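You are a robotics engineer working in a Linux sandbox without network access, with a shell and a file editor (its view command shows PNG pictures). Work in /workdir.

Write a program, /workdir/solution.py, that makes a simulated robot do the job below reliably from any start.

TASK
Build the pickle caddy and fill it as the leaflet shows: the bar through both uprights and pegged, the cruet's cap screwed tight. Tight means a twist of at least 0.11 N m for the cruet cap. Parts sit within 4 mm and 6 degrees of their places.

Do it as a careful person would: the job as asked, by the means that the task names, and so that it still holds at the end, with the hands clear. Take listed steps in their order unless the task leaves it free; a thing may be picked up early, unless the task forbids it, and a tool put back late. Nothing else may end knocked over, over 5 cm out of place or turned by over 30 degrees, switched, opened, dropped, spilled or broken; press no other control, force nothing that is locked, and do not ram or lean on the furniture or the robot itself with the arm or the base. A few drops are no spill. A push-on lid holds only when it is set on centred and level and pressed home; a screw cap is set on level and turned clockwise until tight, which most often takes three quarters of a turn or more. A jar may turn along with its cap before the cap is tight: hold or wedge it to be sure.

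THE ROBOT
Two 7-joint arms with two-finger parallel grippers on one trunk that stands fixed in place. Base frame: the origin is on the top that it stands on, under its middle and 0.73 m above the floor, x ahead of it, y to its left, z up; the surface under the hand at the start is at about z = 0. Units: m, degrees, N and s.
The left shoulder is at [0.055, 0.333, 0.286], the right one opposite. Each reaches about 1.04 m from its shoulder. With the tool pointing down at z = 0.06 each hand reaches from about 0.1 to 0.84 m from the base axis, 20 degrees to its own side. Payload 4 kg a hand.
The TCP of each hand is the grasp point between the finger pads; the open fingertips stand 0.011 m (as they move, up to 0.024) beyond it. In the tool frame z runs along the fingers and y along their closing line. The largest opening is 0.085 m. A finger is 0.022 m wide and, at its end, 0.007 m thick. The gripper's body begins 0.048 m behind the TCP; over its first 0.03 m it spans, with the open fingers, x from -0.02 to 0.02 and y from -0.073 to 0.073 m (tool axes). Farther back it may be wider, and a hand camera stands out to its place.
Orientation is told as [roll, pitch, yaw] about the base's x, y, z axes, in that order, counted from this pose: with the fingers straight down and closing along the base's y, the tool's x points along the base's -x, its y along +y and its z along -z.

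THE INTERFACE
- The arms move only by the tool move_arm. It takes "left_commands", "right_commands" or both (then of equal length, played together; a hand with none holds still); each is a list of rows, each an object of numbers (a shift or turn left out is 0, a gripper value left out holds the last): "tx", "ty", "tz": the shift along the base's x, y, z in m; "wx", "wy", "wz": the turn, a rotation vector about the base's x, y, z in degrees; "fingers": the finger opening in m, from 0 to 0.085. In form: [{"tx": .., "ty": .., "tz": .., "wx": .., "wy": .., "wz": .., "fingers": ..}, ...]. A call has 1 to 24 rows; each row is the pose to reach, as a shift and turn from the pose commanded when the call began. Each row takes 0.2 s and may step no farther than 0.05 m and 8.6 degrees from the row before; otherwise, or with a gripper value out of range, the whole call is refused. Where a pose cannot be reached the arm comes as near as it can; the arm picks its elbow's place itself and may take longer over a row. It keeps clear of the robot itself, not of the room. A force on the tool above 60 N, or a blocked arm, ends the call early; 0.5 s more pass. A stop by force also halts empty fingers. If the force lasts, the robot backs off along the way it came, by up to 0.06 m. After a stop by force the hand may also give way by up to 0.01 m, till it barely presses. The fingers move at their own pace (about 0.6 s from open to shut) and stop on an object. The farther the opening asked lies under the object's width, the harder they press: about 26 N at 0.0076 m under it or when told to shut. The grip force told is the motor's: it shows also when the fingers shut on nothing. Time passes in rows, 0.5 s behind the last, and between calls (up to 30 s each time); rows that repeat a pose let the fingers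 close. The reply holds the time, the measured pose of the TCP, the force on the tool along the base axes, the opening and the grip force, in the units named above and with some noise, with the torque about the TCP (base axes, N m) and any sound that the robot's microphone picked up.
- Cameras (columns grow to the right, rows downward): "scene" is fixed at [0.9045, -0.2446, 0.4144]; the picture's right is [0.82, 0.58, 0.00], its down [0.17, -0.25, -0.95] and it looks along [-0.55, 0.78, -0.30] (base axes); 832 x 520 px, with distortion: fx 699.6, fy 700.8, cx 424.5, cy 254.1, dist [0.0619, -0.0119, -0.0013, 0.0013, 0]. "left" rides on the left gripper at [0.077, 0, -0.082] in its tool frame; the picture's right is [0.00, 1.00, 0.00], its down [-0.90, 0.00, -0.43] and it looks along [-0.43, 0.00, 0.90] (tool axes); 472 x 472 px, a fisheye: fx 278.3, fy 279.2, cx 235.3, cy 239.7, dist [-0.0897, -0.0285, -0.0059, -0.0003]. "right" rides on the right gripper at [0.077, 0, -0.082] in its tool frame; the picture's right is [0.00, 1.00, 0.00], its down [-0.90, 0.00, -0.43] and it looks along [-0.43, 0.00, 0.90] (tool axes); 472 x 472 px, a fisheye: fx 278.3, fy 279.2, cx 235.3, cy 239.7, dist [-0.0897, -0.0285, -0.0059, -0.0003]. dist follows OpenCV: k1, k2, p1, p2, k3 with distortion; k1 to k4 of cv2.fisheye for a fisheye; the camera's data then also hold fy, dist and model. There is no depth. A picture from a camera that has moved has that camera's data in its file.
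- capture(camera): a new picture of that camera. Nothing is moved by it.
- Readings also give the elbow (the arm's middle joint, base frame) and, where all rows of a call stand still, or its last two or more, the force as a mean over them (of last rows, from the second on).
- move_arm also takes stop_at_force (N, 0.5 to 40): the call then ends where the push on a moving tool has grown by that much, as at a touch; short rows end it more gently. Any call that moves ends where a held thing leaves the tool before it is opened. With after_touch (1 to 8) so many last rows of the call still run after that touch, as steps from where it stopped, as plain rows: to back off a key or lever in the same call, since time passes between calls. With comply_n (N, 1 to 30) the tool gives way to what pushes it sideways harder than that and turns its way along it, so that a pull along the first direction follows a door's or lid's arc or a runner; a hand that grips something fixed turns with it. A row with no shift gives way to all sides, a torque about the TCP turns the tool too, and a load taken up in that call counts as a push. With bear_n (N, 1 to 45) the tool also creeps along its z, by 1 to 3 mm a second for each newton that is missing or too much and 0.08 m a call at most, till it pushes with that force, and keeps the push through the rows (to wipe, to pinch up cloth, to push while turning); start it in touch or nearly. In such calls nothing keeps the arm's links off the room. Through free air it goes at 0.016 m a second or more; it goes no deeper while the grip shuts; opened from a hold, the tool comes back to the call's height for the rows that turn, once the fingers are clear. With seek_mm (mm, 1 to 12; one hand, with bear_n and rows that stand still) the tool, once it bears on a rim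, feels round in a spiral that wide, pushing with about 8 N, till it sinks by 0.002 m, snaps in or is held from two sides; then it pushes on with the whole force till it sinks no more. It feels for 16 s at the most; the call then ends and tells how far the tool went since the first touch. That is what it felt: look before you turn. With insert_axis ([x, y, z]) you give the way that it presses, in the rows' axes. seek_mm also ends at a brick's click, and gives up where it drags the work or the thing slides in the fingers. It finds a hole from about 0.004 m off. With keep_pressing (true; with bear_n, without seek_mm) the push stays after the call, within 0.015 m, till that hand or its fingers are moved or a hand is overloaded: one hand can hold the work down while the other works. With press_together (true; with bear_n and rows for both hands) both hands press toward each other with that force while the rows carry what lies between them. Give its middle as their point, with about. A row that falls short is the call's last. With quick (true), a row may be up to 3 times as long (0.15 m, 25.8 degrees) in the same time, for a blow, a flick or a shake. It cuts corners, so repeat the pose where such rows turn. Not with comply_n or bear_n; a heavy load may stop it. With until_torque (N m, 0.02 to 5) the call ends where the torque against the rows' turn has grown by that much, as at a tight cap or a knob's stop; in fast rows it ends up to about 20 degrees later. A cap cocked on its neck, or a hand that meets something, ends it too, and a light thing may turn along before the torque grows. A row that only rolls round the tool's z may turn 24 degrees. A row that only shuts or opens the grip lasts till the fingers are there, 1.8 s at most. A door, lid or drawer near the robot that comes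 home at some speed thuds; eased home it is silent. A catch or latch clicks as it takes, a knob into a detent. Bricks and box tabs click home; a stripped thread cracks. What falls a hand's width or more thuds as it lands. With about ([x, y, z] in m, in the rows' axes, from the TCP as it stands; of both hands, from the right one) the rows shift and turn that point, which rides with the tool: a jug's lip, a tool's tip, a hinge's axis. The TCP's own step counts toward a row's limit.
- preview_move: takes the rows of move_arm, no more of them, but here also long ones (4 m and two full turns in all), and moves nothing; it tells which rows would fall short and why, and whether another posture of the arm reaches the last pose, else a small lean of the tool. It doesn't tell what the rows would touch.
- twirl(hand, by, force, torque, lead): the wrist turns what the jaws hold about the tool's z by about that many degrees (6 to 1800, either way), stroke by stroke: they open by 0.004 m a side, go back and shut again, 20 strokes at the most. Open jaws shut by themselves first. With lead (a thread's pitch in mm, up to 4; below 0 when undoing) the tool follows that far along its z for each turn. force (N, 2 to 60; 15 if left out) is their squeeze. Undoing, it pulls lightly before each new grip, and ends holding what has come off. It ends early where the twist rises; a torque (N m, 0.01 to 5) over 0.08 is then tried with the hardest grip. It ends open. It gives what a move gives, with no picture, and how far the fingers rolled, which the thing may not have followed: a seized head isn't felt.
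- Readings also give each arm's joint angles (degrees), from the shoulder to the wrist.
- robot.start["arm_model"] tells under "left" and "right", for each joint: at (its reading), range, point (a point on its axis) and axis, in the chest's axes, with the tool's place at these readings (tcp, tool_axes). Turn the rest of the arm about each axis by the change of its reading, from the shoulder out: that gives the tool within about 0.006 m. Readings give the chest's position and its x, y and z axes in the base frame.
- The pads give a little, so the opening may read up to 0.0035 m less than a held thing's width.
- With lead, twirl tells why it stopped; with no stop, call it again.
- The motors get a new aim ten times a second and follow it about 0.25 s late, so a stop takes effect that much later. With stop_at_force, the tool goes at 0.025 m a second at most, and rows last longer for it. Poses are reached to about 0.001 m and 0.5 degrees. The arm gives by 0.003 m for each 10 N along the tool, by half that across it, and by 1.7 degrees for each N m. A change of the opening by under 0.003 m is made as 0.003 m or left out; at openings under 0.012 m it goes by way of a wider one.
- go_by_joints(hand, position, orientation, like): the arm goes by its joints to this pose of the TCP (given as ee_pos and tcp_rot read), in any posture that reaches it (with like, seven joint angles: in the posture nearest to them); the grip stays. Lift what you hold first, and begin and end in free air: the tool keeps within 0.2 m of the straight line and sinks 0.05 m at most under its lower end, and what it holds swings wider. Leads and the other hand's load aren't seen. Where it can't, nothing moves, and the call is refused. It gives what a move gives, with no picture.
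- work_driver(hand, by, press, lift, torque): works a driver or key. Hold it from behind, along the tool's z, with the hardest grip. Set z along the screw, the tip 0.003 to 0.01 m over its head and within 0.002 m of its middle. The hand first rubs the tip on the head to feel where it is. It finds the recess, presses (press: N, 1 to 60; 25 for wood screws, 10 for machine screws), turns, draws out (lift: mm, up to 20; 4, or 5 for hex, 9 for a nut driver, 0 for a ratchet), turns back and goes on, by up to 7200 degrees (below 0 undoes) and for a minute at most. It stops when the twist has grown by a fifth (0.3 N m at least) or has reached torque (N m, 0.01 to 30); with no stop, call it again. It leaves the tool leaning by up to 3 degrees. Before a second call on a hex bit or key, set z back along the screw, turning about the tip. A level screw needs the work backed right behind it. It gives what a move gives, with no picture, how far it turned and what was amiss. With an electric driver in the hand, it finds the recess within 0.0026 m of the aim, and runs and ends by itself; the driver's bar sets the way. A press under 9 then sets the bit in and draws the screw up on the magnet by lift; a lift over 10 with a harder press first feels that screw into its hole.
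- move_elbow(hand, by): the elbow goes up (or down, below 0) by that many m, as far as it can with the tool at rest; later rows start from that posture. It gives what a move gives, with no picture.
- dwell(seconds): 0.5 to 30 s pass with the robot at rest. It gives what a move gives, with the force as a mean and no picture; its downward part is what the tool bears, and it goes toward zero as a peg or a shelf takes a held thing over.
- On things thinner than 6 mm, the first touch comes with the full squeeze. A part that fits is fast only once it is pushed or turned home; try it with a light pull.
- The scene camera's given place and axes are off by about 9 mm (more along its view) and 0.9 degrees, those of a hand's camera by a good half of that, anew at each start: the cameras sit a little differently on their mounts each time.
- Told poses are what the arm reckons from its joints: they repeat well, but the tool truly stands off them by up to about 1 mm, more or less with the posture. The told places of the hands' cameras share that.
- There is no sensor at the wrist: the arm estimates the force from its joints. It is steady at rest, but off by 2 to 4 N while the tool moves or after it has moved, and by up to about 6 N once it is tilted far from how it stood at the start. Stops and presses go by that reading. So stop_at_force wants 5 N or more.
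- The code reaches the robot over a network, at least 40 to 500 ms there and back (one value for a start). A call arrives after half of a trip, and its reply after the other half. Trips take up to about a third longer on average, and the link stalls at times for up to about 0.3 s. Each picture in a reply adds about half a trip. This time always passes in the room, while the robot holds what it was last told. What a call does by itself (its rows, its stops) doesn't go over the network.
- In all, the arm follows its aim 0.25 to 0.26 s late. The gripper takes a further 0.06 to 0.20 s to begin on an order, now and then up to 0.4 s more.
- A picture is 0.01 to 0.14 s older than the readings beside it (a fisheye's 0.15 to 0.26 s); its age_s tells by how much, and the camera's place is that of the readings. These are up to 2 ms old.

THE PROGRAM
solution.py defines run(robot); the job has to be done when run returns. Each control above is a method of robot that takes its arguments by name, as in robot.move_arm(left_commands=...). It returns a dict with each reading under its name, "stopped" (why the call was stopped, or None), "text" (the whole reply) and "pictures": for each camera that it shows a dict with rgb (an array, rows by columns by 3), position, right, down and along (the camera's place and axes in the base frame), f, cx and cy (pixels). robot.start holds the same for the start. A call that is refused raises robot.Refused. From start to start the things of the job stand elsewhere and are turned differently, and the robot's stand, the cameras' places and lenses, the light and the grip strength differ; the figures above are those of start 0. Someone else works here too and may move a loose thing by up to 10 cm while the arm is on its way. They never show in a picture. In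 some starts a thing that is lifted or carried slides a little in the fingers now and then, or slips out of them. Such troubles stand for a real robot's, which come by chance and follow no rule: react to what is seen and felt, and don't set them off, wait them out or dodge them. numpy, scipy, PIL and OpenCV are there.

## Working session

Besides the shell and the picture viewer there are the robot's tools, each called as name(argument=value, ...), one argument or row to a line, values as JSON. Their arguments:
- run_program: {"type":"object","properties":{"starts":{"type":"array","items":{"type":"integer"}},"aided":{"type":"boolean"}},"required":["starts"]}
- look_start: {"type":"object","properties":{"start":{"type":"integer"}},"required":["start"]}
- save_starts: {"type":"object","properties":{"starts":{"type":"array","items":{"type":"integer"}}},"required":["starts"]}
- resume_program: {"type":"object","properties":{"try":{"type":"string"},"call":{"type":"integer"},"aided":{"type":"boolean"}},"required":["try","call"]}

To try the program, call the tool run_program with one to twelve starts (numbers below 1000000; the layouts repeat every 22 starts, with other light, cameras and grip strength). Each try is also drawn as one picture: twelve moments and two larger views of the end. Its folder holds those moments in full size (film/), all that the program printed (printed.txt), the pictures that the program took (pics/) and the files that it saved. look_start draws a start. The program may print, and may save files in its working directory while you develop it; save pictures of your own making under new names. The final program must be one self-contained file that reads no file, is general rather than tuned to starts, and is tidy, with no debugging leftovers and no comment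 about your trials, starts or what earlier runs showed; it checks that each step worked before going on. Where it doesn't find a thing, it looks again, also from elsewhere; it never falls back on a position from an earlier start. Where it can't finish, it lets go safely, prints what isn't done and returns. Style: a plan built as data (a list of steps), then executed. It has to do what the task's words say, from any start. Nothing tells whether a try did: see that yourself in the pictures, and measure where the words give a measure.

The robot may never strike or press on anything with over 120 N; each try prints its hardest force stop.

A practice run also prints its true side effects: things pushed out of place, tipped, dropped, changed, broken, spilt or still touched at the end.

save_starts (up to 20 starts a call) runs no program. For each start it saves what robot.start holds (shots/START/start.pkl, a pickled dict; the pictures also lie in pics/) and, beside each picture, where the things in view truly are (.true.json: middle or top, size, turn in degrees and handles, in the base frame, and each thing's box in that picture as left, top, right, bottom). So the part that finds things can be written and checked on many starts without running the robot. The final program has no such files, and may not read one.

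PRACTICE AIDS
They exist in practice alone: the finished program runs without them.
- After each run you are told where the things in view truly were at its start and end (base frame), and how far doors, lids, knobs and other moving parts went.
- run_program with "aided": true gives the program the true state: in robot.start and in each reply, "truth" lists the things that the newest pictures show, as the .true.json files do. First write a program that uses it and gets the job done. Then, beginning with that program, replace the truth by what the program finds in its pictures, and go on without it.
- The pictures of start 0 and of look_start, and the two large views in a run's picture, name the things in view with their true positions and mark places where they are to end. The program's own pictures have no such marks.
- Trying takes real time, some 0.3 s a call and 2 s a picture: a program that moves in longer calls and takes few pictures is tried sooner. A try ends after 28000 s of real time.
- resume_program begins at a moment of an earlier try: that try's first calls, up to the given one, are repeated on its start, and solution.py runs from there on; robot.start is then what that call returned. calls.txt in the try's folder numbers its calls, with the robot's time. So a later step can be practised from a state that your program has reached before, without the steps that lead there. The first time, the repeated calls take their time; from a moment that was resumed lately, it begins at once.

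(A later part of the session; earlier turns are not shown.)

resume_program(
  try="017_start20",
  call=289,
  aided=true,
)

```text
start 20: the program ran to its end; ended at 914 s after 314 calls; force stops 0; side effects: none; picture: runs/018_start20/film.png
truly, at the start (base frame, m): caddy base middle [0.39, 0.65, 0.024], turned 90.0 degrees; white pickle crock middle [0.515, 0.585, 0.038], turned -105.0 degrees; blue pickle crock middle [0.452, 1.022, 0.035], turned -66.0 degrees; soy cruet middle [0.36, 0.328, 0.049], turned -22.0 degrees; chilli shaker middle [0.42, 0.899, 0.052], turned -35.0 degrees; caddy upright middle [0.44, 0.45, 0.085], turned 90.0 degrees; locking peg middle [0.47, 0.36, 0.038], turned 90.0 degrees; caddy upright middle [0.44, 0.85, 0.085], turned 90.0 degrees; locking peg middle [0.47, 0.94, 0.038], turned 90.0 degrees; carrying bar middle [0.266, 0.605, 0.02], turned -86.0 degrees; white crock lid middle [0.495, 0.273, 0.02], turned 0.0 degrees; blue crock lid middle [0.226, 0.939, 0.025], turned 133.0 degrees; cruet cap middle [0.178, 0.372, 0.014], turned 101.0 degrees; pickle caddy leaflet middle [0.089, 0.632, 0.133], turned 92.0 degrees; teal t-shirt middle [0.328, -0.09, 0.022], its own corners (two of the hem, then the upper outer ends) [[0.379, -0.067, 0.003], [0.324, -0.096, 0.002], [0.296, -0.028, 0.001], [0.372, -0.205, 0.002]], the middle of its top edge [0.283, -0.125, 0.002], 22% lying open; black board middle [0.37, 0.65, 0.015], turned 90.0 degrees
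truly, at the end (base frame, m): caddy base middle [0.393, 0.651, 0.024], turned 90.0 degrees; white pickle crock middle [0.428, 0.616, 0.044], turned -97.0 degrees; blue pickle crock middle [0.428, 0.688, 0.044], turned -63.0 degrees; soy cruet middle [0.357, 0.616, 0.055], turned -68.0 degrees; chilli shaker middle [0.357, 0.688, 0.058], turned -53.0 degrees; caddy upright middle [0.393, 0.563, 0.091], turned 90.0 degrees; locking peg middle [0.47, 0.36, 0.038], turned 90.0 degrees; caddy upright middle [0.393, 0.74, 0.091], turned 90.0 degrees; locking peg middle [0.47, 0.94, 0.038], turned 90.0 degrees; carrying bar middle [0.265, 0.606, 0.02], turned -85.0 degrees; white crock lid middle [0.429, 0.616, 0.077], turned 78.0 degrees; blue crock lid middle [0.429, 0.689, 0.077], turned 128.0 degrees; cruet cap middle [0.357, 0.616, 0.094], turned 56.0 degrees; black board middle [0.37, 0.65, 0.015], turned 90.0 degrees; pickle caddy leaflet middle [0.089, 0.632, 0.133], turned 92.0 degrees; teal t-shirt middle [0.328, -0.09, 0.022], its own corners (two of the hem, then the upper outer ends) [[0.379, -0.067, 0.003], [0.324, -0.096, 0.002], [0.296, -0.028, 0.001], [0.372, -0.205, 0.002]], the middle of its top edge [0.283, -0.125, 0.002], 22% lying open
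bar: the base is not to be seen
bar: the base is not to be seen
bar: the base is not to be seen
bar: the base is not to be seen
```

```bash
cd /workdir && cat lg.sh; cut -c1-200 runs/018_start20/log.txt | grep -v "capt$" | head -230
```

```text
#!/bin/bash
# lg.sh RUN FROMPATTERN NLINES [full]
f=$(ls -d /workdir/runs/$1*/log.txt | head -1)
grep -m1 -A"$3" -e "$2" "$f" | { if [ -z "$4" ]; then grep -v "dwel\|capt"; else cat; fi; } | sed -E 's/ \(-?[0-9]+( -?[0-9]+){6}\)//; s/-0\.0+([ )])/0\1/g; s/([ (])0\.0+([ )])/\10\2/g' | cut -c1-${W:-190}
==== STEP cap call 0 t464
FIND_STRAYS set()
  #1 move 17  t468 (216.2 386.3 144.2) (3.9 -17.5 -170.5) F(1.0 1.2 -0.4) T(0.09 0.19 -0.08) op43.6 (-31 12 -11 134 2 52 8) 
  #2 dwel 0 second=0.5 t470 (216.4 386.6 144.0) (4.0 -17.6 -170.4) F(1.3 1.3 -0.5) T(0.06 0.22 -0.07) op43.6 (-31 12 -11 134 2 52 8) 
  #4 move 8  t472 (216.2 354.0 143.4) (8.5 -16.1 128.7) F(-1.6 1.0 1.9) T(-0.20 -0.21 -0.09) op43.6 (-22 12 -28 136 14 52 33) 
  #5 dwel 0 second=0.5 t473 (216.3 354.1 143.5) (8.5 -16.1 129.0) F(-1.6 1.0 2.0) T(-0.21 -0.22 -0.09) op43.6 (-22 12 -28 136 13 52 33) 
LOCATE 0.73 cap (178.0 371.0 14.0) T0.0 err(-0.0 -1.0 -0.0) trueT0 sc(73 36 35 51 46 82) cpu1
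SET_RIGHT cap
TAKE cap cost12.6 grip[0, 0, 9] tilt32 roll8>7
  #7 move 7  t478 (216.9 369.5 71.9) (0.1 -31.8 177.8) F(0.6 -0.6 2.3) T(0.13 -0.27 -0.10) op50.4 (-15 34 -11 130 12 49 -5) 
  #8 dwel 0 second=0.5 t479 (217.0 369.5 72.2) (0.1 -31.6 177.6) F(0.7 -0.7 2.6) T(0.15 -0.27 -0.12) op50.4 (-15 34 -11 130 12 49 -5) 
  #10 move 1  t481 (211.6 365.2 62.7) (0.1 -32.3 169.8) F(-0.2 -0.3 1.4) T(-0.07 -0.44 -0.07) op50.4 (-10 36 -12 131 16 47 -6) 
  #11 move 9 stop_a=8 t483 (189.7 368.9 28.7) (0.2 -32.3 169.9) F(0.5 -0.6 1.6) T(0.35 -0.18 -0.01) op50.4 (-9 42 -9 136 19 37 -8) 
  #12 move 1  t485 (189.9 368.8 29.1) (0.1 -31.8 169.9) F(0.3 -0.2 0.6) T(0.23 -0.21 -0.02) op32.0 (-9 41 -9 136 19 37 -8) 
TAKE cap (178.0 371.0 14.0) T0.0 err(0.0 -1.0 -0.0) trueT0 sc(55 71) cpu0
  #13 move 4  t486 (190.0 368.5 52.9) (0.1 -31.7 169.9) F(0.6 -0.3 -0.7) T(0.16 0.05 -0.45) op32.0 (-10 36 -11 136 18 41 -7) 
  #14 move 5  t488 (368.0 390.3 65.9) (-0.1 -32.2 -179.8) F(-2.7 -1.6 0.2) T(0.18 -0.54 -0.24) op32.0 (-14 46 -11 100 11 68 -3) 
  #15 dwel 0 second=0.5 t489 (368.4 390.6 66.5) (-0.2 -32.2 -179.9) F(-2.3 -1.8 0.4) T(0.19 -0.48 -0.22) op32.0 (-14 45 -11 100 11 68 -3) 
SEE_LOAD cap (352.1 389.9 48.4) T4.2 err(-3.9 -1.1 -2.6) trueT0 inhand(4.1 0.7 35.2)(-34.0 0.1 -46.1) sc(58 55 8 9 8 7) cpu0
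  #17 move 1  t490 (373.2 390.4 62.6) (0.1 -36.4 180.0) F(-1.5 -0.3 0.4) T(0.10 -0.35 -0.02) op32.0 (-14 49 -10 95 11 73 -2) 
  #18 move 13 stop_a=7 t494 (373.0 391.3 40.3) (0.0 -36.2 180.0) F(0.1 0.6 1.9) T(-0.11 -0.23 0.15) op32.0 (-13 52 -10 95 11 70 -2) ["stopped in row 13 (left hand): the force on the tool changed by as
  #19 move 1  t495 (373.0 391.3 40.3) (0.0 -36.2 180.0) F(0.0 0.7 1.3) T(-0.14 -0.25 0.17) op40.8 (-13 52 -10 95 11 70 -2) 
  #20 move 4  t497 (402.9 391.1 80.8) (0.0 -36.2 180.0) F(-0.7 0.1 -0.4) T(-0.26 -0.32 -0.12) op40.8 (-13 50 -10 88 10 79 -1) 
  #21 move 6  t499 (355.4 390.1 119.2) (0.2 -0.1 -170.2) F(1.1 -0.2 -0.6) T(0.13 0.09 -0.26) op40.8 (-22 18 -12 128 6 35 -4) 
  #22 dwel 0 second=0.5 t500 (355.6 390.0 119.0) (0.2 -0.2 -170.2) F(1.1 -0.4 -0.5) T(0.15 0.10 -0.26) op40.8 (-21 18 -12 128 6 35 -4) 
  #24 move 11  t503 (355.8 391.0 120.4) (-0.1 0.1 -90.0) F(-0.6 -0.3 0.0) T(0.13 -0.21 -0.27) op40.8 (-4 17 10 128 -5 35 -73) 
  #25 dwel 0 second=0.5 t504 (355.8 391.1 120.5) (-0.1 0.1 -90.1) F(-0.6 -0.5 -0.1) T(0.15 -0.22 -0.28) op40.8 (-4 17 10 128 -5 35 -73) 
LOCATE 0.73 cap (360.0 390.9 26.0) T0.0 err(-0.0 -0.1 -0.0) trueT0 sc(73 27 30 42 45 64) cpu0
TAKE cap cost2.8 grip[0, 0, 8] tilt0 roll-31>-32
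  #27 move 7  t508 (359.9 391.0 88.3) (0.0 -0.2 -138.2) F(-0.7 0.0 1.2) T(0.18 -0.42 -0.19) op50.0 (-16 22 -5 130 4 28 -34) 
  #28 dwel 0 second=0.5 t509 (359.9 391.0 88.2) (0.0 -0.1 -138.1) F(-0.2 -0.1 1.1) T(0.18 -0.38 -0.20) op50.0 (-16 22 -5 130 4 28 -34) 
  #30 move 1  t510 (360.3 391.1 78.6) (0.0 -0.1 -142.1) F(0.7 0.5 2.9) T(0.08 -0.25 -0.16) op50.0 (-16 24 -6 130 5 26 -32) 
  #31 move 9 stop_a=8 t512 (359.4 390.5 37.7) (-0.1 0.2 -142.4) F(1.1 -0.4 2.7) T(0.11 -0.03 0.04) op50.0 (-14 31 -3 133 7 17 -33) 
  #32 move 1  t514 (359.4 390.4 37.9) (-0.1 0.2 -142.4) F(1.0 -0.3 2.9) T(0.10 -0.04 0.04) op31.6 (-14 31 -3 133 7 17 -33) 
TAKE cap (360.0 390.9 26.0) T0.0 err(-0.0 -0.1 -0.0) trueT0 sc(73 73) cpu0
  #33 move 4  t516 (359.7 390.0 61.6) (0.0 0.2 -142.4) F(-0.5 -0.4 0.0) T(0.01 -0.19 -0.32) op31.6 (-15 27 -4 132 6 22 -32) 
  #34 move 16  t520 (354.5 614.4 126.4) (0.1 -0.2 -104.5) F(-0.7 -0.7 0.9) T(0.13 -0.17 0.11) op31.6 (-40 27 6 109 -4 44 -28) 
  #35 dwel 0 second=0.5 t521 (354.7 614.4 126.8) (0.1 -0.2 -104.5) F(-0.7 -0.7 1.2) T(0.12 -0.16 0.10) op31.6 (-40 27 6 109 -4 44 -28) 
SEE_BASE base (390.2 650.1 24.0) T0.0 err(-0.8 0.1 0.0) trueT0 yawerr0.5 sc(80) cpu0
SEE_LOAD cap (354.9 615.3 114.9) T0.4 err(-0.1 0.3 -0.1) trueT0 inhand(0.9 -0.0 25.9)(0.2 -0.1 -57.3) sc(75 77) cpu0
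  #37 move 1  t522 (355.1 612.3 119.8) (-0.1 0.6 -104.6) F(0.7 -0.4 1.9) T(0.10 0.14 0.17) op31.6 (-39 27 6 110 -4 42 -28) 
  #38 move 5 stop_a=7 t524 (354.2 613.5 111.9) (-0.3 0.2 -104.5) F(-0.5 -0.2 4.6) T(0.01 0.02 0.13) op31.6 (-40 28 6 110 -4 42 -28) 
INSERT height -0.5 sc(80 75 77) cpu0
  #39 move 3 bear_n=7 t525 (354.2 613.5 111.9) (-0.2 0.2 -104.5) F(-0.8 -0.4 7.2) T(-0.02 0.03 0.12) op31.6 (-40 28 6 110 -4 42 -28) 
  #40 move 1  t526 (354.3 613.5 112.0) (-0.3 0.2 -104.5) F(0.4 0.0 2.6) T(0.05 0.03 0.13) op31.6 (-40 28 6 110 -4 42 -28) 
  #41 move 1  t527 (354.3 613.5 111.9) (-0.3 0.2 -104.5) F(0.5 0.2 2.2) T(0.02 0.04 0.14) op41.6 (-40 28 6 110 -4 42 -28) 
  #42 move 1  t529 (354.2 613.0 146.2) (-0.3 0.2 -104.6) F(0.3 0.9 0.6) T(0.04 -0.03 -0.09) op41.6 (-39 25 6 108 -3 48 -28) 
  #43 move 13  t532 (354.9 614.6 149.2) (0.1 -0.2 -19.8) F(0.6 -0.1 1.3) T(0.05 -0.15 -0.03) op41.6 (-23 26 29 108 -16 50 -100) 
  #44 dwel 0 second=0.5 t534 (354.8 614.4 149.2) (0.1 -0.2 -19.9) F(0.7 -0.1 1.1) T(0.05 -0.12 -0.03) op41.6 (-23 26 29 108 -16 50 -100) 
SEE_BASE base (389.8 650.8 24.0) T0.0 err(-1.2 0.8 0.0) trueT0 yawerr0.6 sc(84) cpu0
  #46 move 4  t535 (353.5 613.6 114.2) (0.0 -0.1 -19.9) F(-0.8 -0.5 1.0) T(0.21 -0.22 -0.05) op41.6 (-26 29 26 111 -18 44 -98) 
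  #47 move 1  t537 (353.9 613.7 113.9) (0.0 -0.2 -19.9) F(-0.5 -0.1 1.0) T(0.16 -0.24 -0.05) op31.2 (-26 29 26 111 -18 44 -98) 
  #48 move 1  t538 (354.3 614.1 113.8) (-0.1 -0.2 -19.9) F(-1.1 -0.6 5.0) T(0.10 -0.18 -0.07) op31.2 (-26 30 26 111 -18 44 -98) 
  #49 move 12 bear_n=9 t541 (354.7 614.1 112.6) (0.3 0.3 -109.6) F(-0.7 -0.7 8.4) T(-0.07 0.09 0.03) op31.2 (-42 28 2 110 -2 41 -24) 
  #50 move 1  t542 (354.6 614.0 112.6) (0.4 0.4 -109.6) F(0.6 0.7 2.8) T(0.03 -0.03 0.02) op31.2 (-42 28 2 110 -2 41 -24) 
TURN_CAP twist -0.070 angle 90 [(25.0, 0.055, 0), (149.0, 0.1, 0)] sc() cpu0
  #51 move 1  t543 (354.5 614.1 111.1) (0.1 -0.1 -109.6) F(-0.4 -0.2 0.0) T(-0.02 -0.21 -0.03) op41.6 (-42 28 2 110 -2 42 -24) 
  #52 move 12  t546 (354.2 613.8 113.6) (0.1 0.1 -20.0) F(-0.5 -0.2 -0.4) T(0.29 -0.28 -0.17) op41.6 (-24 30 29 111 -20 44 -96) 
  #53 dwel 0 second=0.5 t547 (354.4 614.2 113.7) (0.1 0.1 -20.2) F(-0.3 0.0 -0.3) T(0.27 -0.30 -0.15) op41.6 (-24 30 29 111 -20 44 -96) 
SEE_BASE base (389.9 651.1 24.0) T0.0 err(-1.1 1.1 0.0) trueT0 yawerr0.6 sc(84) cpu0
  #55 move 1  t548 (353.4 614.9 113.3) (0.1 0.1 -20.1) F(-0.6 0.3 -0.2) T(0.24 -0.32 -0.15) op41.6 (-24 30 29 111 -20 44 -96) 
  #56 move 1  t550 (353.4 614.9 113.3) (0.1 0.1 -20.1) F(-0.5 0.1 -0.1) T(0.27 -0.32 -0.17) op31.2 (-24 30 29 111 -20 44 -96) 
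  #57 move 1  t551 (353.5 614.9 113.3) (0.1 0.1 -20.1) F(-1.9 -1.3 6.4) T(0.27 -0.31 -0.16) op31.2 (-24 30 29 111 -20 44 -96) 
  #58 move 12 bear_n=9 t554 (355.3 615.2 112.5) (0.0 0.2 -109.8) F(-0.8 0.3 8.2) T(-0.06 -0.26 0.08) op31.2 (-41 28 5 110 -3 42 -23) 
  #59 move 1  t555 (355.2 615.1 112.6) (0.1 0.3 -109.8) F(0.7 1.7 2.9) T(0.00 -0.32 0.07) op31.2 (-41 28 5 110 -3 42 -23) 
TURN_CAP twist -0.020 angle 90 [(23.0, 0.055, 0), (59.0, 0.099, 0)] sc() cpu0
  #60 move 1  t556 (353.5 615.1 111.2) (-0.2 -0.2 -109.8) F(0.6 0.7 1.1) T(-0.07 -0.17 0.04) op40.8 (-41 28 5 110 -3 42 -23) 
  #61 move 12  t559 (354.9 614.3 112.7) (0.3 0.3 -19.9) F(0.1 0.2 0.7) T(0.16 -0.09 -0.01) op40.4 (-22 30 31 111 -21 44 -96) 
  #62 dwel 0 second=0.5 t560 (354.7 614.4 112.5) (0.2 0.3 -20.1) F(0.0 0.1 0.9) T(0.17 -0.08 0.01) op40.4 (-22 30 31 111 -21 44 -95) 
SEE_BASE base (390.0 651.0 24.0) T0.0 err(-1.0 1.0 0.0) trueT0 yawerr0.6 sc(84) cpu0
  #64 move 1  t561 (354.7 614.4 112.5) (0.0 -0.2 -20.1) F(0.0 0.4 0.8) T(0.14 -0.05 -0.01) op40.4 (-23 30 30 111 -22 44 -95) 
  #65 move 1  t563 (354.7 614.4 112.7) (0.0 -0.2 -20.1) F(0.3 0.2 0.6) T(0.17 0.00 0.00) op31.2 (-23 30 30 111 -22 44 -95) 
  #66 move 1  t564 (354.7 614.4 112.6) (0.1 -0.2 -20.1) F(-0.5 -0.4 4.9) T(0.14 0.03 0.01) op31.2 (-23 30 30 111 -22 44 -95) 
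  #67 move 12 bear_n=9 t567 (354.7 615.1 111.9) (0.2 0.2 -109.9) F(-3.1 -1.4 10.1) T(0.05 -0.22 -0.05) op31.2 (-40 28 6 110 -5 42 -21) 
  #68 move 1  t568 (354.4 614.8 111.9) (0.2 0.4 -109.9) F(-0.6 0.5 4.0) T(0.15 -0.28 -0.04) op31.2 (-40 28 6 110 -5 41 -21) 
TURN_CAP twist -0.150 angle 90 [(23.0, 0.055, 0), (-31.0, 0.099, 0)] sc() cpu0
  #69 move 1  t569 (354.4 614.6 110.7) (0.2 0.3 -109.9) F(-1.1 0.8 1.8) T(0.04 -0.22 0.05) op41.6 (-40 28 6 110 -5 41 -21) 
  #70 move 12  t572 (354.1 614.8 112.1) (-0.3 0.0 -20.1) F(1.0 -0.6 -0.1) T(0.24 -0.27 -0.06) op41.6 (-22 31 32 110 -23 45 -94) 
  #71 dwel 0 second=0.5 t573 (354.1 614.7 112.3) (-0.2 -0.1 -20.3) F(0.9 -0.7 -0.2) T(0.24 -0.30 -0.07) op41.6 (-22 31 32 110 -23 45 -93) 
SEE_BASE base (390.1 650.9 24.0) T0.0 err(-0.9 0.9 -0.0) trueT0 yawerr0.6 sc(84) cpu0
  #73 move 1  t574 (355.0 613.9 112.5) (-0.2 0.0 -19.8) F(0.2 -0.2 0.1) T(0.15 -0.27 -0.10) op41.6 (-21 31 32 110 -23 45 -94) 
  #74 move 1  t576 (355.0 614.1 112.4) (-0.3 0.0 -19.8) F(0.0 -0.5 0.5) T(0.20 -0.31 -0.09) op31.2 (-22 31 32 110 -23 45 -94) 
  #75 move 1  t577 (355.2 614.8 111.9) (-0.3 -0.1 -19.7) F(-0.6 -0.8 6.1) T(0.11 -0.24 -0.05) op31.2 (-22 31 32 110 -23 45 -94) 
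  #76 move 12 bear_n=9 t580 (354.6 614.5 111.1) (0.1 -0.2 -109.9) F(-1.1 -2.6 9.5) T(0.27 -0.05 0.08) op31.2 (-39 29 8 110 -6 42 -20) 
  #77 move 1  t580 (354.6 614.5 111.1) (0.2 -0.2 -109.9) F(-0.2 -1.5 3.5) T(0.35 -0.08 0.05) op31.2 (-39 28 8 110 -6 42 -20) 
TURN_CAP twist -0.020 angle 90 [(20.0, 0.055, 0), (-122.0, 0.098, 0)] sc() cpu0
  #78 move 1  t582 (354.7 614.4 109.8) (0.2 -0.2 -109.9) F(0.3 -1.2 1.4) T(0.35 -0.08 0.11) op41.6 (-39 29 8 110 -6 42 -20) 
  #79 move 12  t585 (354.6 614.3 111.5) (0.2 0.0 -20.0) F(0.4 0.8 0.4) T(-0.01 -0.09 -0.03) op41.6 (-20 31 34 111 -24 45 -93) 
  #80 dwel 0 second=0.5 t586 (354.6 614.3 111.5) (0.2 0.0 -20.1) F(0.0 0.6 0.6) T(0.01 -0.15 -0.04) op41.6 (-20 31 34 111 -24 45 -93) 
SEE_BASE base (390.2 651.0 24.0) T0.0 err(-0.8 1.0 -0.0) trueT0 yawerr0.6 sc(83) cpu0
  #82 move 1  t587 (354.6 614.3 111.5) (0.2 0.0 -20.1) F(0.3 0.7 0.7) T(0.00 -0.11 -0.05) op41.6 (-20 31 34 111 -24 45 -93) 
  #83 move 1  t589 (354.6 614.4 111.5) (0.1 0.0 -20.1) F(0.2 0.9 0.9) T(-0.02 -0.13 -0.05) op31.2 (-20 31 34 111 -24 45 -93) 
  #84 move 1  t589 (355.1 615.1 111.3) (0.1 0.0 -20.0) F(-0.4 0.5 6.8) T(-0.11 -0.05 -0.03) op31.2 (-20 31 34 111 -24 45 -92) 
  #85 move 12 bear_n=9 t592 (355.1 614.9 110.4) (0.0 0.5 -109.9) F(-1.0 -0.5 8.9) T(-0.01 -0.03 -0.13) op31.2 (-37 28 10 110 -6 41 -20) 
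  #86 move 1  t593 (355.1 614.6 110.5) (-0.1 0.3 -109.9) F(-0.4 -0.2 4.6) T(0.04 -0.04 -0.12) op31.2 (-37 28 10 110 -6 42 -20) 
TURN_CAP twist -0.230 angle 90 [(18.0, 0.055, 0), (148.0, 0.097, 0)] sc() cpu0
  #87 move 1  t594 (354.8 614.4 109.3) (-0.2 0.2 -109.9) F(-0.4 -0.2 2.0) T(0.03 -0.16 -0.15) op41.6 (-37 29 9 110 -6 41 -20) 
  #88 move 12  t598 (354.8 615.0 110.5) (0.3 0.0 -19.7) F(-0.4 0.2 -0.5) T(0.06 -0.15 -0.01) op41.6 (-19 31 35 111 -25 45 -92) 
  #89 dwel 0 second=0.5 t599 (354.6 615.2 110.4) (0.3 0.0 -19.9) F(-0.2 0.2 -0.5) T(0.06 -0.13 0.00) op41.6 (-19 31 35 111 -25 45 -92) 
SEE_BASE base (390.4 650.7 24.0) T0.0 err(-0.6 0.7 -0.0) trueT0 yawerr0.6 sc(84) cpu0
  #91 move 1  t600 (354.8 613.8 110.8) (-0.1 0.2 -19.9) F(0.5 0.0 0.7) T(0.04 0.03 0.01) op41.6 (-19 32 35 111 -25 46 -92) 
  #92 move 1  t601 (354.8 614.0 110.6) (-0.2 0.1 -19.9) F(0.3 0.6 1.1) T(-0.07 -0.01 0.06) op31.2 (-20 32 35 111 -25 46 -92) 
  #93 move 1  t602 (354.8 614.7 110.3) (-0.3 0.1 -19.9) F(-0.7 0.2 6.8) T(-0.12 -0.03 0.07) op31.2 (-20 32 35 110 -25 46 -92) 
  #94 move 12 bear_n=9 t605 (354.8 614.9 109.2) (-0.1 -0.1 -109.8) F(-1.2 -0.6 9.1) T(0.20 -0.16 0.05) op31.2 (-36 29 11 110 -8 42 -19) 
  #95 move 1  t606 (354.5 615.0 109.3) (0.0 -0.1 -109.8) F(0.6 0.0 3.5) T(0.21 -0.26 0.04) op31.2 (-37 29 11 110 -8 42 -18) 
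TURN_CAP twist -0.050 angle 90 [(18.0, 0.055, 0), (57.0, 0.096, 0)] sc() cpu0
  #96 move 1  t607 (354.5 613.5 108.1) (-0.2 -0.6 -110.3) F(-0.1 0.6 0.5) T(0.09 -0.05 0.11) op41.6 (-37 29 10 110 -8 42 -18) 
  #97 move 12  t610 (355.1 614.9 109.6) (0.1 0.0 -19.7) F(-1.7 0.0 0.5) T(-0.04 -0.44 -0.24) op41.6 (-19 32 36 111 -26 46 -91) 
  #98 dwel 0 second=0.5 t611 (355.3 615.1 109.8) (0.1 0.0 -19.9) F(-1.8 0.1 0.3) T(-0.06 -0.46 -0.23) op41.6 (-19 32 36 111 -26 45 -91) 
SEE_BASE base (390.3 651.2 24.0) T0.0 err(-0.7 1.2 -0.0) trueT0 yawerr0.6 sc(83) cpu0
  #100 move 1  t612 (354.6 614.4 109.7) (0.1 0.0 -19.9) F(-1.1 0.5 0.0) T(-0.09 -0.33 -0.20) op41.6 (-19 32 36 111 -26 45 -91) 
  #101 move 1  t614 (354.3 614.9 110.0) (0.2 0.1 -19.9) F(-1.1 0.0 -0.4) T(0.04 -0.29 -0.16) op31.2 (-19 32 36 111 -26 45 -91) 
  #102 move 1  t615 (354.3 614.9 109.9) (0.2 0.0 -19.9) F(-2.2 -1.1 6.4) T(0.00 -0.23 -0.16) op31.2 (-19 32 36 111 -26 45 -91) 
  #103 move 12 bear_n=9 t618 (355.1 615.4 108.9) (0.2 0.5 -109.8) F(-1.0 -0.1 8.7) T(-0.12 0.04 0.03) op31.2 (-36 29 12 111 -8 41 -18) 
  #104 move 1  t619 (355.1 615.3 109.0) (0.2 0.6 -109.8) F(0.4 0.7 3.4) T(-0.01 -0.06 0.03) op31.2 (-36 29 12 111 -8 41 -18) 
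TURN_CAP twist -0.070 angle 90 [(16.0, 0.055, 0), (-33.0, 0.096, 0)] sc() cpu0
  #105 move 1  t620 (354.8 614.8 107.9) (0.0 0.2 -109.8) F(-0.1 0.9 0.8) T(-0.18 0.02 0.02) op41.6 (-36 29 12 110 -8 41 -18) 
  #106 move 12  t623 (354.1 614.9 108.5) (0.0 0.0 -20.0) F(-0.3 -0.8 0.3) T(0.19 -0.17 -0.03) op41.6 (-18 32 37 111 -27 46 -90) 
  #107 dwel 0 second=0.5 t624 (354.4 614.8 108.7) (0.0 0.0 -20.2) F(-0.3 -0.9 0.2) T(0.21 -0.18 -0.03) op41.6 (-18 32 37 111 -27 46 -90) 
SEE_BASE base (390.3 650.7 24.0) T0.0 err(-0.7 0.7 -0.0) trueT0 yawerr0.6 sc(84) cpu0
  #109 move 1  t625 (354.3 614.8 108.7) (0.0 0.0 -20.2) F(-0.2 -1.0 0.3) T(0.21 -0.16 -0.02) op41.6 (-18 32 37 111 -27 46 -90) 
  #110 move 1  t627 (354.4 614.7 108.8) (0.0 0.0 -20.2) F(0.0 -1.5 0.3) T(0.28 -0.20 -0.08) op31.2 (-18 32 37 111 -27 46 -90) 
  #111 move 1  t628 (354.5 614.8 108.8) (0.0 0.0 -20.1) F(-0.6 -2.2 4.6) T(0.23 -0.13 -0.07) op31.2 (-18 32 37 111 -27 46 -90) 
  #112 move 12 bear_n=9 t631 (355.1 615.2 108.3) (0.1 0.4 -109.7) F(-1.0 0.4 8.5) T(-0.27 -0.18 -0.05) op31.2 (-35 29 13 111 -9 41 -17) 
  #113 move 1  t632 (355.0 615.2 108.4) (0.1 0.4 -109.8) F(-0.2 1.3 4.6) T(-0.19 -0.25 -0.08) op31.2 (-35 29 13 111 -9 41 -17) 
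TURN_CAP twist -0.150 angle 90 [(14.0, 0.055, 0), (-123.0, 0.095, 0)] sc() cpu0
  #114 move 1  t633 (354.3 614.6 107.2) (-0.1 0.0 -109.8) F(-0.8 1.0 2.7) T(-0.15 -0.12 0.02) op41.6 (-35 29 13 110 -9 42 -17) 
  #115 move 12  t636 (355.2 614.0 108.5) (-0.2 0.1 -20.2) F(-0.6 0.2 1.5) T(0.00 -0.14 -0.11) op41.6 (-18 32 38 111 -27 46 -89) 
  #116 dwel 0 second=0.5 t637 (354.9 614.3 108.6) (-0.2 0.1 -20.2) F(-0.6 0.0 1.5) T(0.03 -0.13 -0.10) op41.6 (-18 32 38 111 -27 46 -89) 
SEE_BASE base (390.2 651.3 24.0) T0.0 err(-0.8 1.3 -0.0) trueT0 yawerr0.6 sc(83) cpu0
  #118 move 1  t638 (354.0 614.8 108.4) (0.2 -0.1 -19.7) F(-0.3 0.4 1.6) T(0.02 -0.20 -0.15) op41.6 (-18 32 38 111 -28 45 -89) 
  #119 move 1  t640 (354.1 614.7 108.5) (0.3 -0.1 -19.7) F(-0.3 0.3 1.6) T(0.04 -0.18 -0.16) op31.2 (-18 32 38 111 -27 45 -89) 
  #120 move 1  t641 (356.8 615.3 108.8) (-0.4 1.8 -19.7) F(-0.4 -0.2 3.5) T(-0.11 -0.24 -0.20) op31.2 (-16 33 39 110 -26 48 -92) 
  #121 move 1  t642 (357.0 615.3 108.8) (-0.4 1.9 -19.7) F(-3.1 -0.7 12.5) T(-0.17 -0.17 -0.20) op31.2 (-16 34 39 109 -26 48 -92) 
  #122 move 2 bear_n=15 t643 (357.1 615.4 108.4) (-0.5 1.9 -30.9) F(-4.1 -1.5 14.4) T(-0.01 -0.10 0.06) op31.2 (-18 33 36 110 -24 46 -83) 
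  #123 move 2 bear_n=15 t644 (356.7 615.6 107.7) (-1.0 1.7 -41.9) F(-3.1 0.2 12.3) T(0.23 -0.12 0.08) op31.2 (-20 32 33 109 -21 46 -74) 
  #124 move 2 bear_n=15 t645 (356.9 615.8 107.6) (-1.1 1.7 -52.9) F(-4.1 -1.2 14.5) T(0.18 -0.27 -0.02) op31.2 (-22 32 30 110 -19 45 -65) 
  #125 move 2 bear_n=15 t646 (356.9 615.5 107.4) (-1.7 1.3 -64.3) F(-2.4 -1.4 14.1) T(-0.11 0.01 0.04) op31.2 (-24 31 27 109 -17 45 -56) 
  #126 move 2 bear_n=15 t647 (357.2 615.8 107.3) (-1.9 1.2 -75.8) F(-2.7 -0.1 14.6) T(-0.04 -0.19 0.08) op31.2 (-26 31 24 109 -14 44 -47) 
  #127 move 2 bear_n=15 t648 (357.0 615.6 106.9) (-2.2 0.6 -87.0) F(-3.5 0.6 14.8) T(-0.03 -0.22 0.00) op31.6 (-28 31 21 109 -12 44 -38) 
  #128 move 2 bear_n=15 t649 (357.3 615.9 106.9) (-2.3 0.2 -98.4) F(-2.0 0.6 13.7) T(0.02 -0.14 0.08) op31.6 (-30 30 17 109 -10 44 -29) 
  #129 move 2 bear_n=15 t650 (357.3 615.7 106.7) (-2.4 -0.1 -109.5) F(-2.8 -1.4 14.2) T(0.18 -0.37 0.08) op31.6 (-32 30 14 109 -7 43 -20) 
  #130 move 1  t651 (357.4 615.5 106.8) (-2.5 -0.1 -109.8) F(-1.0 0.5 5.9) T(0.19 -0.37 -0.06) op31.6 (-32 30 14 109 -7 43 -20) 
TURN_CAP twist 0.038 angle 90 [(3.0, 0.055, 0), (147.0, 0.094, 0)] sc() cpu0
  #131 move 1  t653 (357.5 615.5 106.8) (-2.5 -0.1 -109.8) F(0.1 -0.6 1.6) T(0.15 -0.35 -0.10) op40.8 (-32 30 14 109 -7 43 -20) 
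  #132 move 12  t656 (354.6 613.7 105.1) (0.0 -0.2 -19.9) F(1.0 0.5 0.6) T(-0.12 0.06 -0.03) op40.8 (-18 33 38 112 -28 45 -88) 
  #133 dwel 0 second=0.5 t657 (354.5 613.9 105.3) (0.0 -0.3 -20.1) F(0.8 0.5 0.5) T(-0.13 0.03 -0.02) op40.8 (-18 33 38 112 -28 45 -88) 
SEE_BASE base (390.5 650.8 24.0) T0.0 err(-0.5 -0.2 -0.0) trueT0 yawerr0.6 sc(84) cpu0
  #135 move 1  t658 (354.7 614.2 107.5) (0.0 -0.2 -20.1) F(0.2 0.7 0.7) T(-0.20 -0.02 -0.16) op40.8 (-18 32 38 111 -28 46 -88) 
  #136 move 1  t660 (354.6 614.4 107.8) (0.1 0.0 -20.1) F(0.5 0.2 1.0) T(-0.17 0.02 -0.11) op31.2 (-17 32 38 111 -28 46 -89) 
  #137 move 1  t660 (357.2 614.7 107.8) (-0.6 2.0 -20.1) F(-1.1 -0.5 0.3) T(0.05 -0.19 -0.16) op31.2 (-16 34 40 109 -26 48 -91) 
  #138 move 1  t661 (357.1 615.4 107.6) (-0.6 1.9 -20.0) F(-2.7 -1.4 8.4) T(0.02 -0.10 -0.16) op31.2 (-16 34 40 109 -26 48 -91) 
  #139 move 2 bear_n=15 t662 (356.6 615.7 107.0) (-0.6 1.6 -30.8) F(-2.6 -1.7 13.9) T(0.20 -0.09 -0.07) op31.2 (-18 33 36 110 -24 46 -82) 
  #140 move 2 bear_n=15 t664 (356.7 615.5 106.6) (-0.8 1.8 -41.9) F(-3.6 -0.2 14.4) T(0.12 -0.18 -0.11) op31.6 (-19 32 34 110 -22 45 -74) 
  #141 move 2 bear_n=15 t665 (357.0 615.9 106.6) (-1.2 1.3 -53.4) F(-4.0 -0.9 13.9) T(0.24 -0.30 -0.11) op31.6 (-22 32 30 109 -20 45 -64) 
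  #142 move 2 bear_n=15 t666 (356.8 615.6 106.0) (-1.4 1.2 -64.6) F(-3.7 -1.6 14.3) T(0.11 -0.09 0.00) op31.6 (-24 31 27 110 -17 44 -55) 
  #143 move 2 bear_n=15 t667 (356.9 615.7 105.7) (-1.7 0.8 -75.9) F(-2.9 0.4 12.5) T(0.00 -0.02 0.08) op31.6 (-26 31 24 109 -15 44 -46) 
  #144 move 2 bear_n=15 t668 (357.2 615.4 105.3) (-2.0 0.8 -87.2) F(-4.2 -1.5 12.9) T(0.19 -0.20 0.33) op31.6 (-28 31 21 109 -13 43 -37) 
  #145 move 2 bear_n=15 t669 (357.2 615.2 104.9) (-2.0 0.5 -98.2) F(-4.5 -1.3 15.2) T(-0.07 -0.37 0.06) op31.6 (-30 30 18 109 -10 43 -28) 
  #146 move 2 bear_n=15 t670 (357.5 615.6 104.5) (-1.9 0.0 -109.5) F(-4.0 -0.8 13.1) T(0.10 -0.52 -0.02) op32.0 (-32 30 14 109 -8 42 -19) 
  #147 move 1  t671 (357.8 615.5 104.7) (-2.1 0.0 -109.8) F(-3.0 0.7 5.2) T(0.19 -0.53 -0.13) op32.0 (-32 30 15 109 -8 43 -19) 
TURN_CAP twist 0.008 angle 90 [(-65.0, 0.055, 0), (59.0, 0.094, 0)] sc() cpu0
  #148 move 1  t672 (357.8 615.5 104.7) (-2.1 -0.1 -109.8) F(-1.9 -0.2 1.0) T(0.16 -0.48 -0.18) op40.8 (-32 30 15 109 -8 43 -19) 
  #149 move 12  t675 (354.5 613.7 105.7) (0.0 -0.2 -20.3) F(0.6 1.3 1.9) T(-0.26 0.02 -0.31) op40.8 (-17 33 38 112 -28 46 -88) 
  #150 dwel 0 second=0.5 t676 (354.6 613.6 105.6) (0.0 -0.2 -20.2) F(0.4 1.1 1.5) T(-0.24 0.00 -0.29) op40.8 (-17 33 38 112 -28 45 -88) 
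SEE_BASE base (390.8 651.0 24.0) T0.0 err(-1.2 -0.0 -0.0) trueT0 yawerr0.5 sc(84) cpu0
  #152 move 1  t678 (355.4 614.5 107.7) (0.0 -0.2 -20.2) F(0.2 0.6 0.4) T(-0.09 0.02 -0.31) op40.8 (-17 33 39 111 -28 46 -88) 
  #153 move 1  t680 (355.4 614.4 107.7) (-0.1 -0.2 -19.7) F(-0.5 0.5 0.7) T(-0.06 -0.15 -0.30) op31.6 (-17 33 39 111 -28 46 -88) 
  #154 move 1  t680 (358.0 614.5 108.0) (-0.8 1.9 -20.1) F(-0.8 -0.6 0.3) T(0.05 -0.19 -0.19) op31.6 (-16 34 40 109 -27 48 -91) 
  #155 move 1  t681 (357.2 615.9 107.5) (-0.8 1.9 -20.0) F(-3.6 -1.1 10.5) T(0.06 -0.08 -0.16) op31.6 (-16 34 40 109 -27 48 -91) 
  #156 move 2 bear_n=15 t682 (357.4 616.0 106.7) (-1.0 1.5 -30.9) F(-4.9 -1.5 14.2) T(0.05 -0.17 0.05) op31.6 (-18 33 37 109 -25 47 -82) 
  #157 move 2 bear_n=15 t683 (357.4 616.1 106.2) (-1.0 1.3 -42.2) F(-2.8 0.8 14.6) T(-0.04 -0.13 0.17) op32.0 (-20 33 34 109 -23 46 -72) 
  #158 move 2 bear_n=15 t684 (357.2 615.7 105.8) (-1.6 1.4 -53.3) F(-1.7 -0.9 13.4) T(0.13 -0.11 -0.03) op32.0 (-21 32 31 109 -20 46 -64) 
  #159 move 2 bear_n=15 t686 (357.4 615.9 104.8) (-1.6 1.1 -64.4) F(-1.9 0.3 14.2) T(0.14 -0.10 0.08) op32.0 (-24 32 28 109 -18 45 -55) 
  #160 move 2 bear_n=15 t686 (357.4 615.5 104.2) (-1.8 0.5 -75.7) F(-1.7 -0.5 12.8) T(0.29 -0.05 0.01) op32.0 (-26 31 24 109 -16 44 -46) 
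  #161 move 2 bear_n=15 t688 (357.8 615.1 102.0) (-1.9 0.6 -87.1) F(-1.2 0.3 9.7) T(0.12 -0.02 0.15) op31.6 (-28 31 21 109 -13 43 -37) 
  #162 move 2 bear_n=15 t689 (357.2 615.0 101.0) (-1.8 0.2 -98.2) F(-2.1 0.2 13.2) T(-0.04 -0.21 0.15) op31.2 (-30 31 18 110 -11 42 -28) 
  #163 move 1  t690 (357.5 615.2 101.2) (-2.0 -0.1 -98.5) F(-0.6 -0.1 5.2) T(0.02 -0.25 0.04) op31.2 (-30 31 18 109 -11 43 -28) 
TURN_CAP twist 0.069 angle 90 [(-150.0, 0.055, 0), (-26.0, 0.094, 0)] sc() cpu0
  #164 move 1  t691 (357.4 615.2 101.2) (-2.1 -0.2 -98.6) F(-0.3 0.8 0.9) T(0.00 -0.20 -0.02) op41.2 (-30 31 18 109 -11 43 -28) 
  #165 move 10  t694 (355.3 614.0 105.6) (-0.1 0.0 -19.9) F(0.3 0.1 0.8) T(0.02 -0.24 -0.20) op41.2 (-17 33 39 111 -29 46 -88) 
  #166 dwel 0 second=0.5 t695 (355.5 614.0 105.6) (-0.1 0.0 -20.2) F(0.2 0.4 0.7) T(0.00 -0.24 -0.20) op41.2 (-17 33 39 111 -29 46 -88) 
SEE_BASE base (391.4 651.6 24.0) T0.0 err(-0.6 0.6 -0.0) trueT0 yawerr0.5 sc(85) cpu0
  #168 move 1  t696 (355.3 615.5 108.1) (-0.1 0.0 -20.2) F(0.4 0.2 0.7) T(0.01 -0.22 -0.26) op41.2 (-17 33 39 111 -28 46 -88) 
  #169 move 1  t698 (355.4 615.5 108.1) (-0.1 0.0 -20.1) F(0.2 0.2 1.0) T(0.00 -0.25 -0.25) op32.0 (-17 33 39 111 -28 46 -88) 
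  #170 move 1  t698 (358.1 614.6 108.3) (-0.6 1.9 -20.1) F(-2.3 -0.7 3.4) T(-0.14 -0.29 -0.31) op32.0 (-15 34 40 109 -27 48 -91) 
  #171 move 1  t699 (357.9 615.5 108.2) (-0.6 1.8 -20.1) F(-4.0 -1.1 11.9) T(-0.13 -0.32 -0.33) op32.0 (-15 34 40 109 -27 48 -90) 
  #172 move 2 bear_n=15 t700 (357.6 616.3 106.7) (-0.9 1.7 -30.8) F(-5.3 -0.4 10.5) T(-0.02 -0.16 -0.04) op32.0 (-17 34 37 109 -25 47 -82) 
  #173 move 2 bear_n=15 t702 (358.2 615.2 104.7) (-1.1 1.7 -42.3) F(-2.6 -0.6 10.0) T(0.12 -0.32 -0.05) op31.6 (-19 33 34 109 -23 46 -72) 
  #174 move 2 bear_n=15 t702 (357.7 614.7 104.4) (-1.4 1.6 -53.2) F(-4.5 -1.1 15.3) T(-0.01 -0.21 0.12) op31.6 (-21 32 31 109 -20 45 -64) 
  #175 move 2 bear_n=15 t704 (357.8 615.4 104.6) (-2.0 1.0 -64.7) F(-4.2 -1.7 14.4) T(0.07 -0.06 0.02) op31.6 (-23 32 28 109 -18 45 -54) 
  #176 move 2 bear_n=15 t705 (358.1 615.1 104.7) (-2.2 0.8 -75.7) F(-3.5 -2.3 14.8) T(-0.02 0.15 0.13) op31.6 (-25 32 25 109 -16 44 -46) 
  #177 move 2 bear_n=15 t706 (358.1 615.6 104.7) (-2.1 0.1 -87.1) F(-4.2 -3.2 16.1) T(0.23 -0.03 0.09) op31.6 (-28 31 22 109 -14 44 -36) 
  #178 move 2 bear_n=15 t707 (358.0 615.1 104.6) (-1.9 -0.1 -98.4) F(-3.2 -2.1 13.3) T(0.18 -0.09 0.08) op31.6 (-30 31 18 109 -11 43 -27) 
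  #179 move 2 bear_n=15 t708 (358.5 615.6 104.8) (-2.2 -0.5 -109.3) F(-3.4 -2.4 12.8) T(-0.06 -0.15 0.10) op31.6 (-32 31 16 108 -9 44 -19) 
  #180 move 1  t709 (358.6 615.5 104.8) (-2.2 -0.5 -109.6) F(-1.9 -1.0 6.1) T(0.04 -0.24 -0.03) op31.6 (-32 31 15 108 -9 44 -19) 
TURN_CAP twist 0.044 angle 90 [(154.0, 0.055, 0), (-82.0, 0.094, 0)] sc() cpu0
  #181 move 1  t710 (359.1 615.8 104.5) (-2.2 -0.5 -109.7) F(-0.7 0.0 -0.4) T(-0.07 -0.26 -0.07) op41.6 (-32 31 15 108 -9 44 -19) 
  #182 move 12  t713 (354.4 614.6 104.4) (0.2 -0.1 -19.9) F(1.1 0.9 0.7) T(0.06 0.03 -0.09) op41.6 (-17 33 40 112 -29 45 -87) 
  #183 dwel 0 second=0.5 t714 (354.6 614.7 104.6) (0.2 -0.1 -20.1) F(1.2 0.8 0.8) T(0.05 0.05 -0.08) op41.6 (-17 33 39 112 -29 45 -87) 
SEE_BASE base (391.9 651.7 24.0) T0.0 err(-0.1 0.7 -0.0) trueT0 yawerr0.5 sc(84) cpu0
  #185 move 1  t716 (356.6 615.3 108.2) (0.2 -0.1 -20.1) F(-0.1 1.2 0.5) T(-0.13 -0.14 -0.23) op41.6 (-16 33 40 111 -29 46 -88) 
  #186 move 1  t718 (356.8 615.6 108.3) (-0.4 0.1 -20.1) F(-0.9 1.6 3.5) T(-0.28 -0.22 -0.20) op31.6 (-17 33 40 110 -29 47 -88) 
  #187 move 1  t718 (358.9 615.2 108.5) (-0.7 1.8 -20.1) F(-2.6 0.0 5.0) T(-0.23 -0.44 -0.15) op31.6 (-15 34 41 109 -27 48 -90) 
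  #188 move 1  t719 (358.3 615.9 108.2) (-0.6 1.8 -20.0) F(-4.2 -0.7 13.3) T(-0.13 -0.33 -0.15) op31.6 (-15 34 41 109 -27 48 -90) 
  #189 move 2 bear_n=15 t720 (358.5 616.0 107.7) (-1.2 1.7 -31.0) F(-3.0 -1.4 12.9) T(0.01 -0.19 0.03) op31.6 (-17 34 38 109 -25 48 -81) 
  #190 move 2 bear_n=15 t721 (358.6 615.9 107.7) (-1.4 1.5 -42.1) F(-3.1 -2.1 15.9) T(0.18 -0.20 0.16) op31.6 (-19 33 35 109 -23 47 -72) 
  #191 move 2 bear_n=15 t722 (358.5 615.6 107.1) (-1.7 1.3 -53.5) F(-4.3 -0.6 14.2) T(-0.08 -0.28 0.20) op31.6 (-21 32 32 109 -20 46 -63) 
  #192 move 2 bear_n=15 t723 (358.5 615.5 106.8) (-1.9 0.6 -64.8) F(-5.0 -1.3 14.6) T(0.21 -0.43 0.01) op31.6 (-23 32 28 109 -18 46 -54) 
  #193 move 2 bear_n=15 t725 (358.5 615.6 106.4) (-1.9 0.4 -75.8) F(-3.6 -2.3 14.1) T(0.31 -0.22 0.11) op31.6 (-25 31 25 109 -16 45 -45) 
  #194 move 2 bear_n=15 t726 (358.5 615.6 106.1) (-1.9 -0.1 -87.1) F(-5.1 -2.9 15.3) T(0.38 -0.29 0.08) op31.6 (-28 31 22 108 -14 45 -36) 
  #195 move 2 bear_n=15 t727 (358.7 615.8 105.6) (-1.8 -0.3 -98.5) F(-3.1 -0.5 13.0) T(-0.03 -0.24 0.16) op31.6 (-30 31 19 109 -12 44 -27) 
  #196 move 2 bear_n=15 t728 (358.6 615.5 104.6) (-2.0 -0.4 -109.5) F(-2.5 -0.6 12.7) T(-0.02 -0.36 0.12) op32.0 (-32 31 16 109 -9 43 -18) 
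  #197 move 1  t729 (358.9 615.4 104.7) (-2.1 -0.5 -109.7) F(-0.5 0.8 4.7) T(0.05 -0.35 0.04) op32.0 (-31 31 16 109 -9 43 -18) 
TURN_CAP twist 0.096 angle 90 [(82.0, 0.055, 0), (-154.0, 0.094, 0)] sc() cpu0
  #198 move 1  t730 (358.8 615.1 102.7) (-1.7 -0.7 -110.2) F(-0.7 0.3 1.4) T(-0.04 -0.48 -0.03) op41.2 (-32 31 15 109 -10 43 -17) 
  #199 move 12  t733 (356.6 616.1 108.0) (-0.3 -0.2 -19.8) F(0.2 -1.3 0.9) T(0.07 -0.07 -0.04) op40.8 (-17 33 40 110 -29 47 -88) 
  #200 dwel 0 second=0.5 t734 (356.6 616.1 108.0) (-0.3 -0.2 -20.0) F(0.5 -1.3 1.0) T(0.07 -0.03 -0.03) op40.8 (-17 33 40 110 -29 47 -87) 
SEE_BASE base (391.8 651.5 24.0) T0.0 err(-1.2 0.5 -0.0) trueT0 yawerr0.5 sc(83) cpu0
  #202 move 1  t735 (356.2 615.1 108.1) (-0.1 0.2 -20.0) F(0.5 -0.7 0.8) T(0.06 0.00 -0.02) op40.8 (-16 33 40 111 -29 47 -88) 
  #203 move 1  t736 (356.6 614.6 108.0) (-0.1 0.2 -20.0) F(0.1 0.2 0.0) T(-0.10 0.01 0.00) op32.0 (-16 33 40 111 -29 47 -88) 
  #204 move 1  t737 (358.1 614.8 108.2) (-0.5 2.0 -20.0) F(-0.2 0.6 1.4) T(-0.26 -0.16 -0.08) op32.0 (-14 34 41 109 -27 48 -90) 
  #205 move 1  t738 (358.3 616.0 107.5) (-0.5 2.0 -19.9) F(-3.6 -1.1 11.9) T(-0.11 -0.18 -0.09) op31.6 (-15 34 41 109 -28 48 -90) 
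  #206 move 2 bear_n=15 t739 (358.8 616.2 107.1) (-0.7 2.1 -30.8) F(-3.0 0.2 13.6) T(0.08 -0.21 0.05) op32.0 (-16 34 38 109 -25 47 -82) 
  #207 move 2 bear_n=15 t740 (358.9 615.7 105.7) (-0.9 1.9 -42.2) F(-3.1 -1.1 13.2) T(0.13 -0.22 0.16) op32.0 (-18 33 35 109 -23 46 -72) 
  #208 move 2 bear_n=15 t741 (359.0 615.2 104.5) (-1.5 1.7 -53.3) F(-1.8 -0.9 11.6) T(-0.02 -0.26 0.12) op32.0 (-20 33 32 109 -21 45 -64) 
  #209 move 2 bear_n=15 t742 (358.6 615.0 102.7) (-1.6 1.5 -64.7) F(-2.8 -1.7 12.0) T(0.25 -0.41 0.11) op31.6 (-22 32 29 110 -19 44 -54) 
  #210 move 2 bear_n=15 t743 (358.6 615.7 102.2) (-1.8 1.2 -75.5) F(-3.9 -1.2 13.8) T(0.34 -0.23 0.10) op31.2 (-24 32 26 109 -16 44 -46) 
  #211 move 2 bear_n=15 t744 (358.9 615.4 102.2) (-2.2 0.8 -86.9) F(-3.0 -0.6 15.9) T(0.21 0.00 0.37) op31.2 (-26 31 22 109 -14 43 -37) 
  #212 move 2 bear_n=15 t746 (358.9 615.6 102.3) (-2.3 0.7 -98.3) F(-2.9 -1.4 14.8) T(0.29 -0.09 0.22) op31.2 (-28 31 19 109 -11 43 -28) 
```

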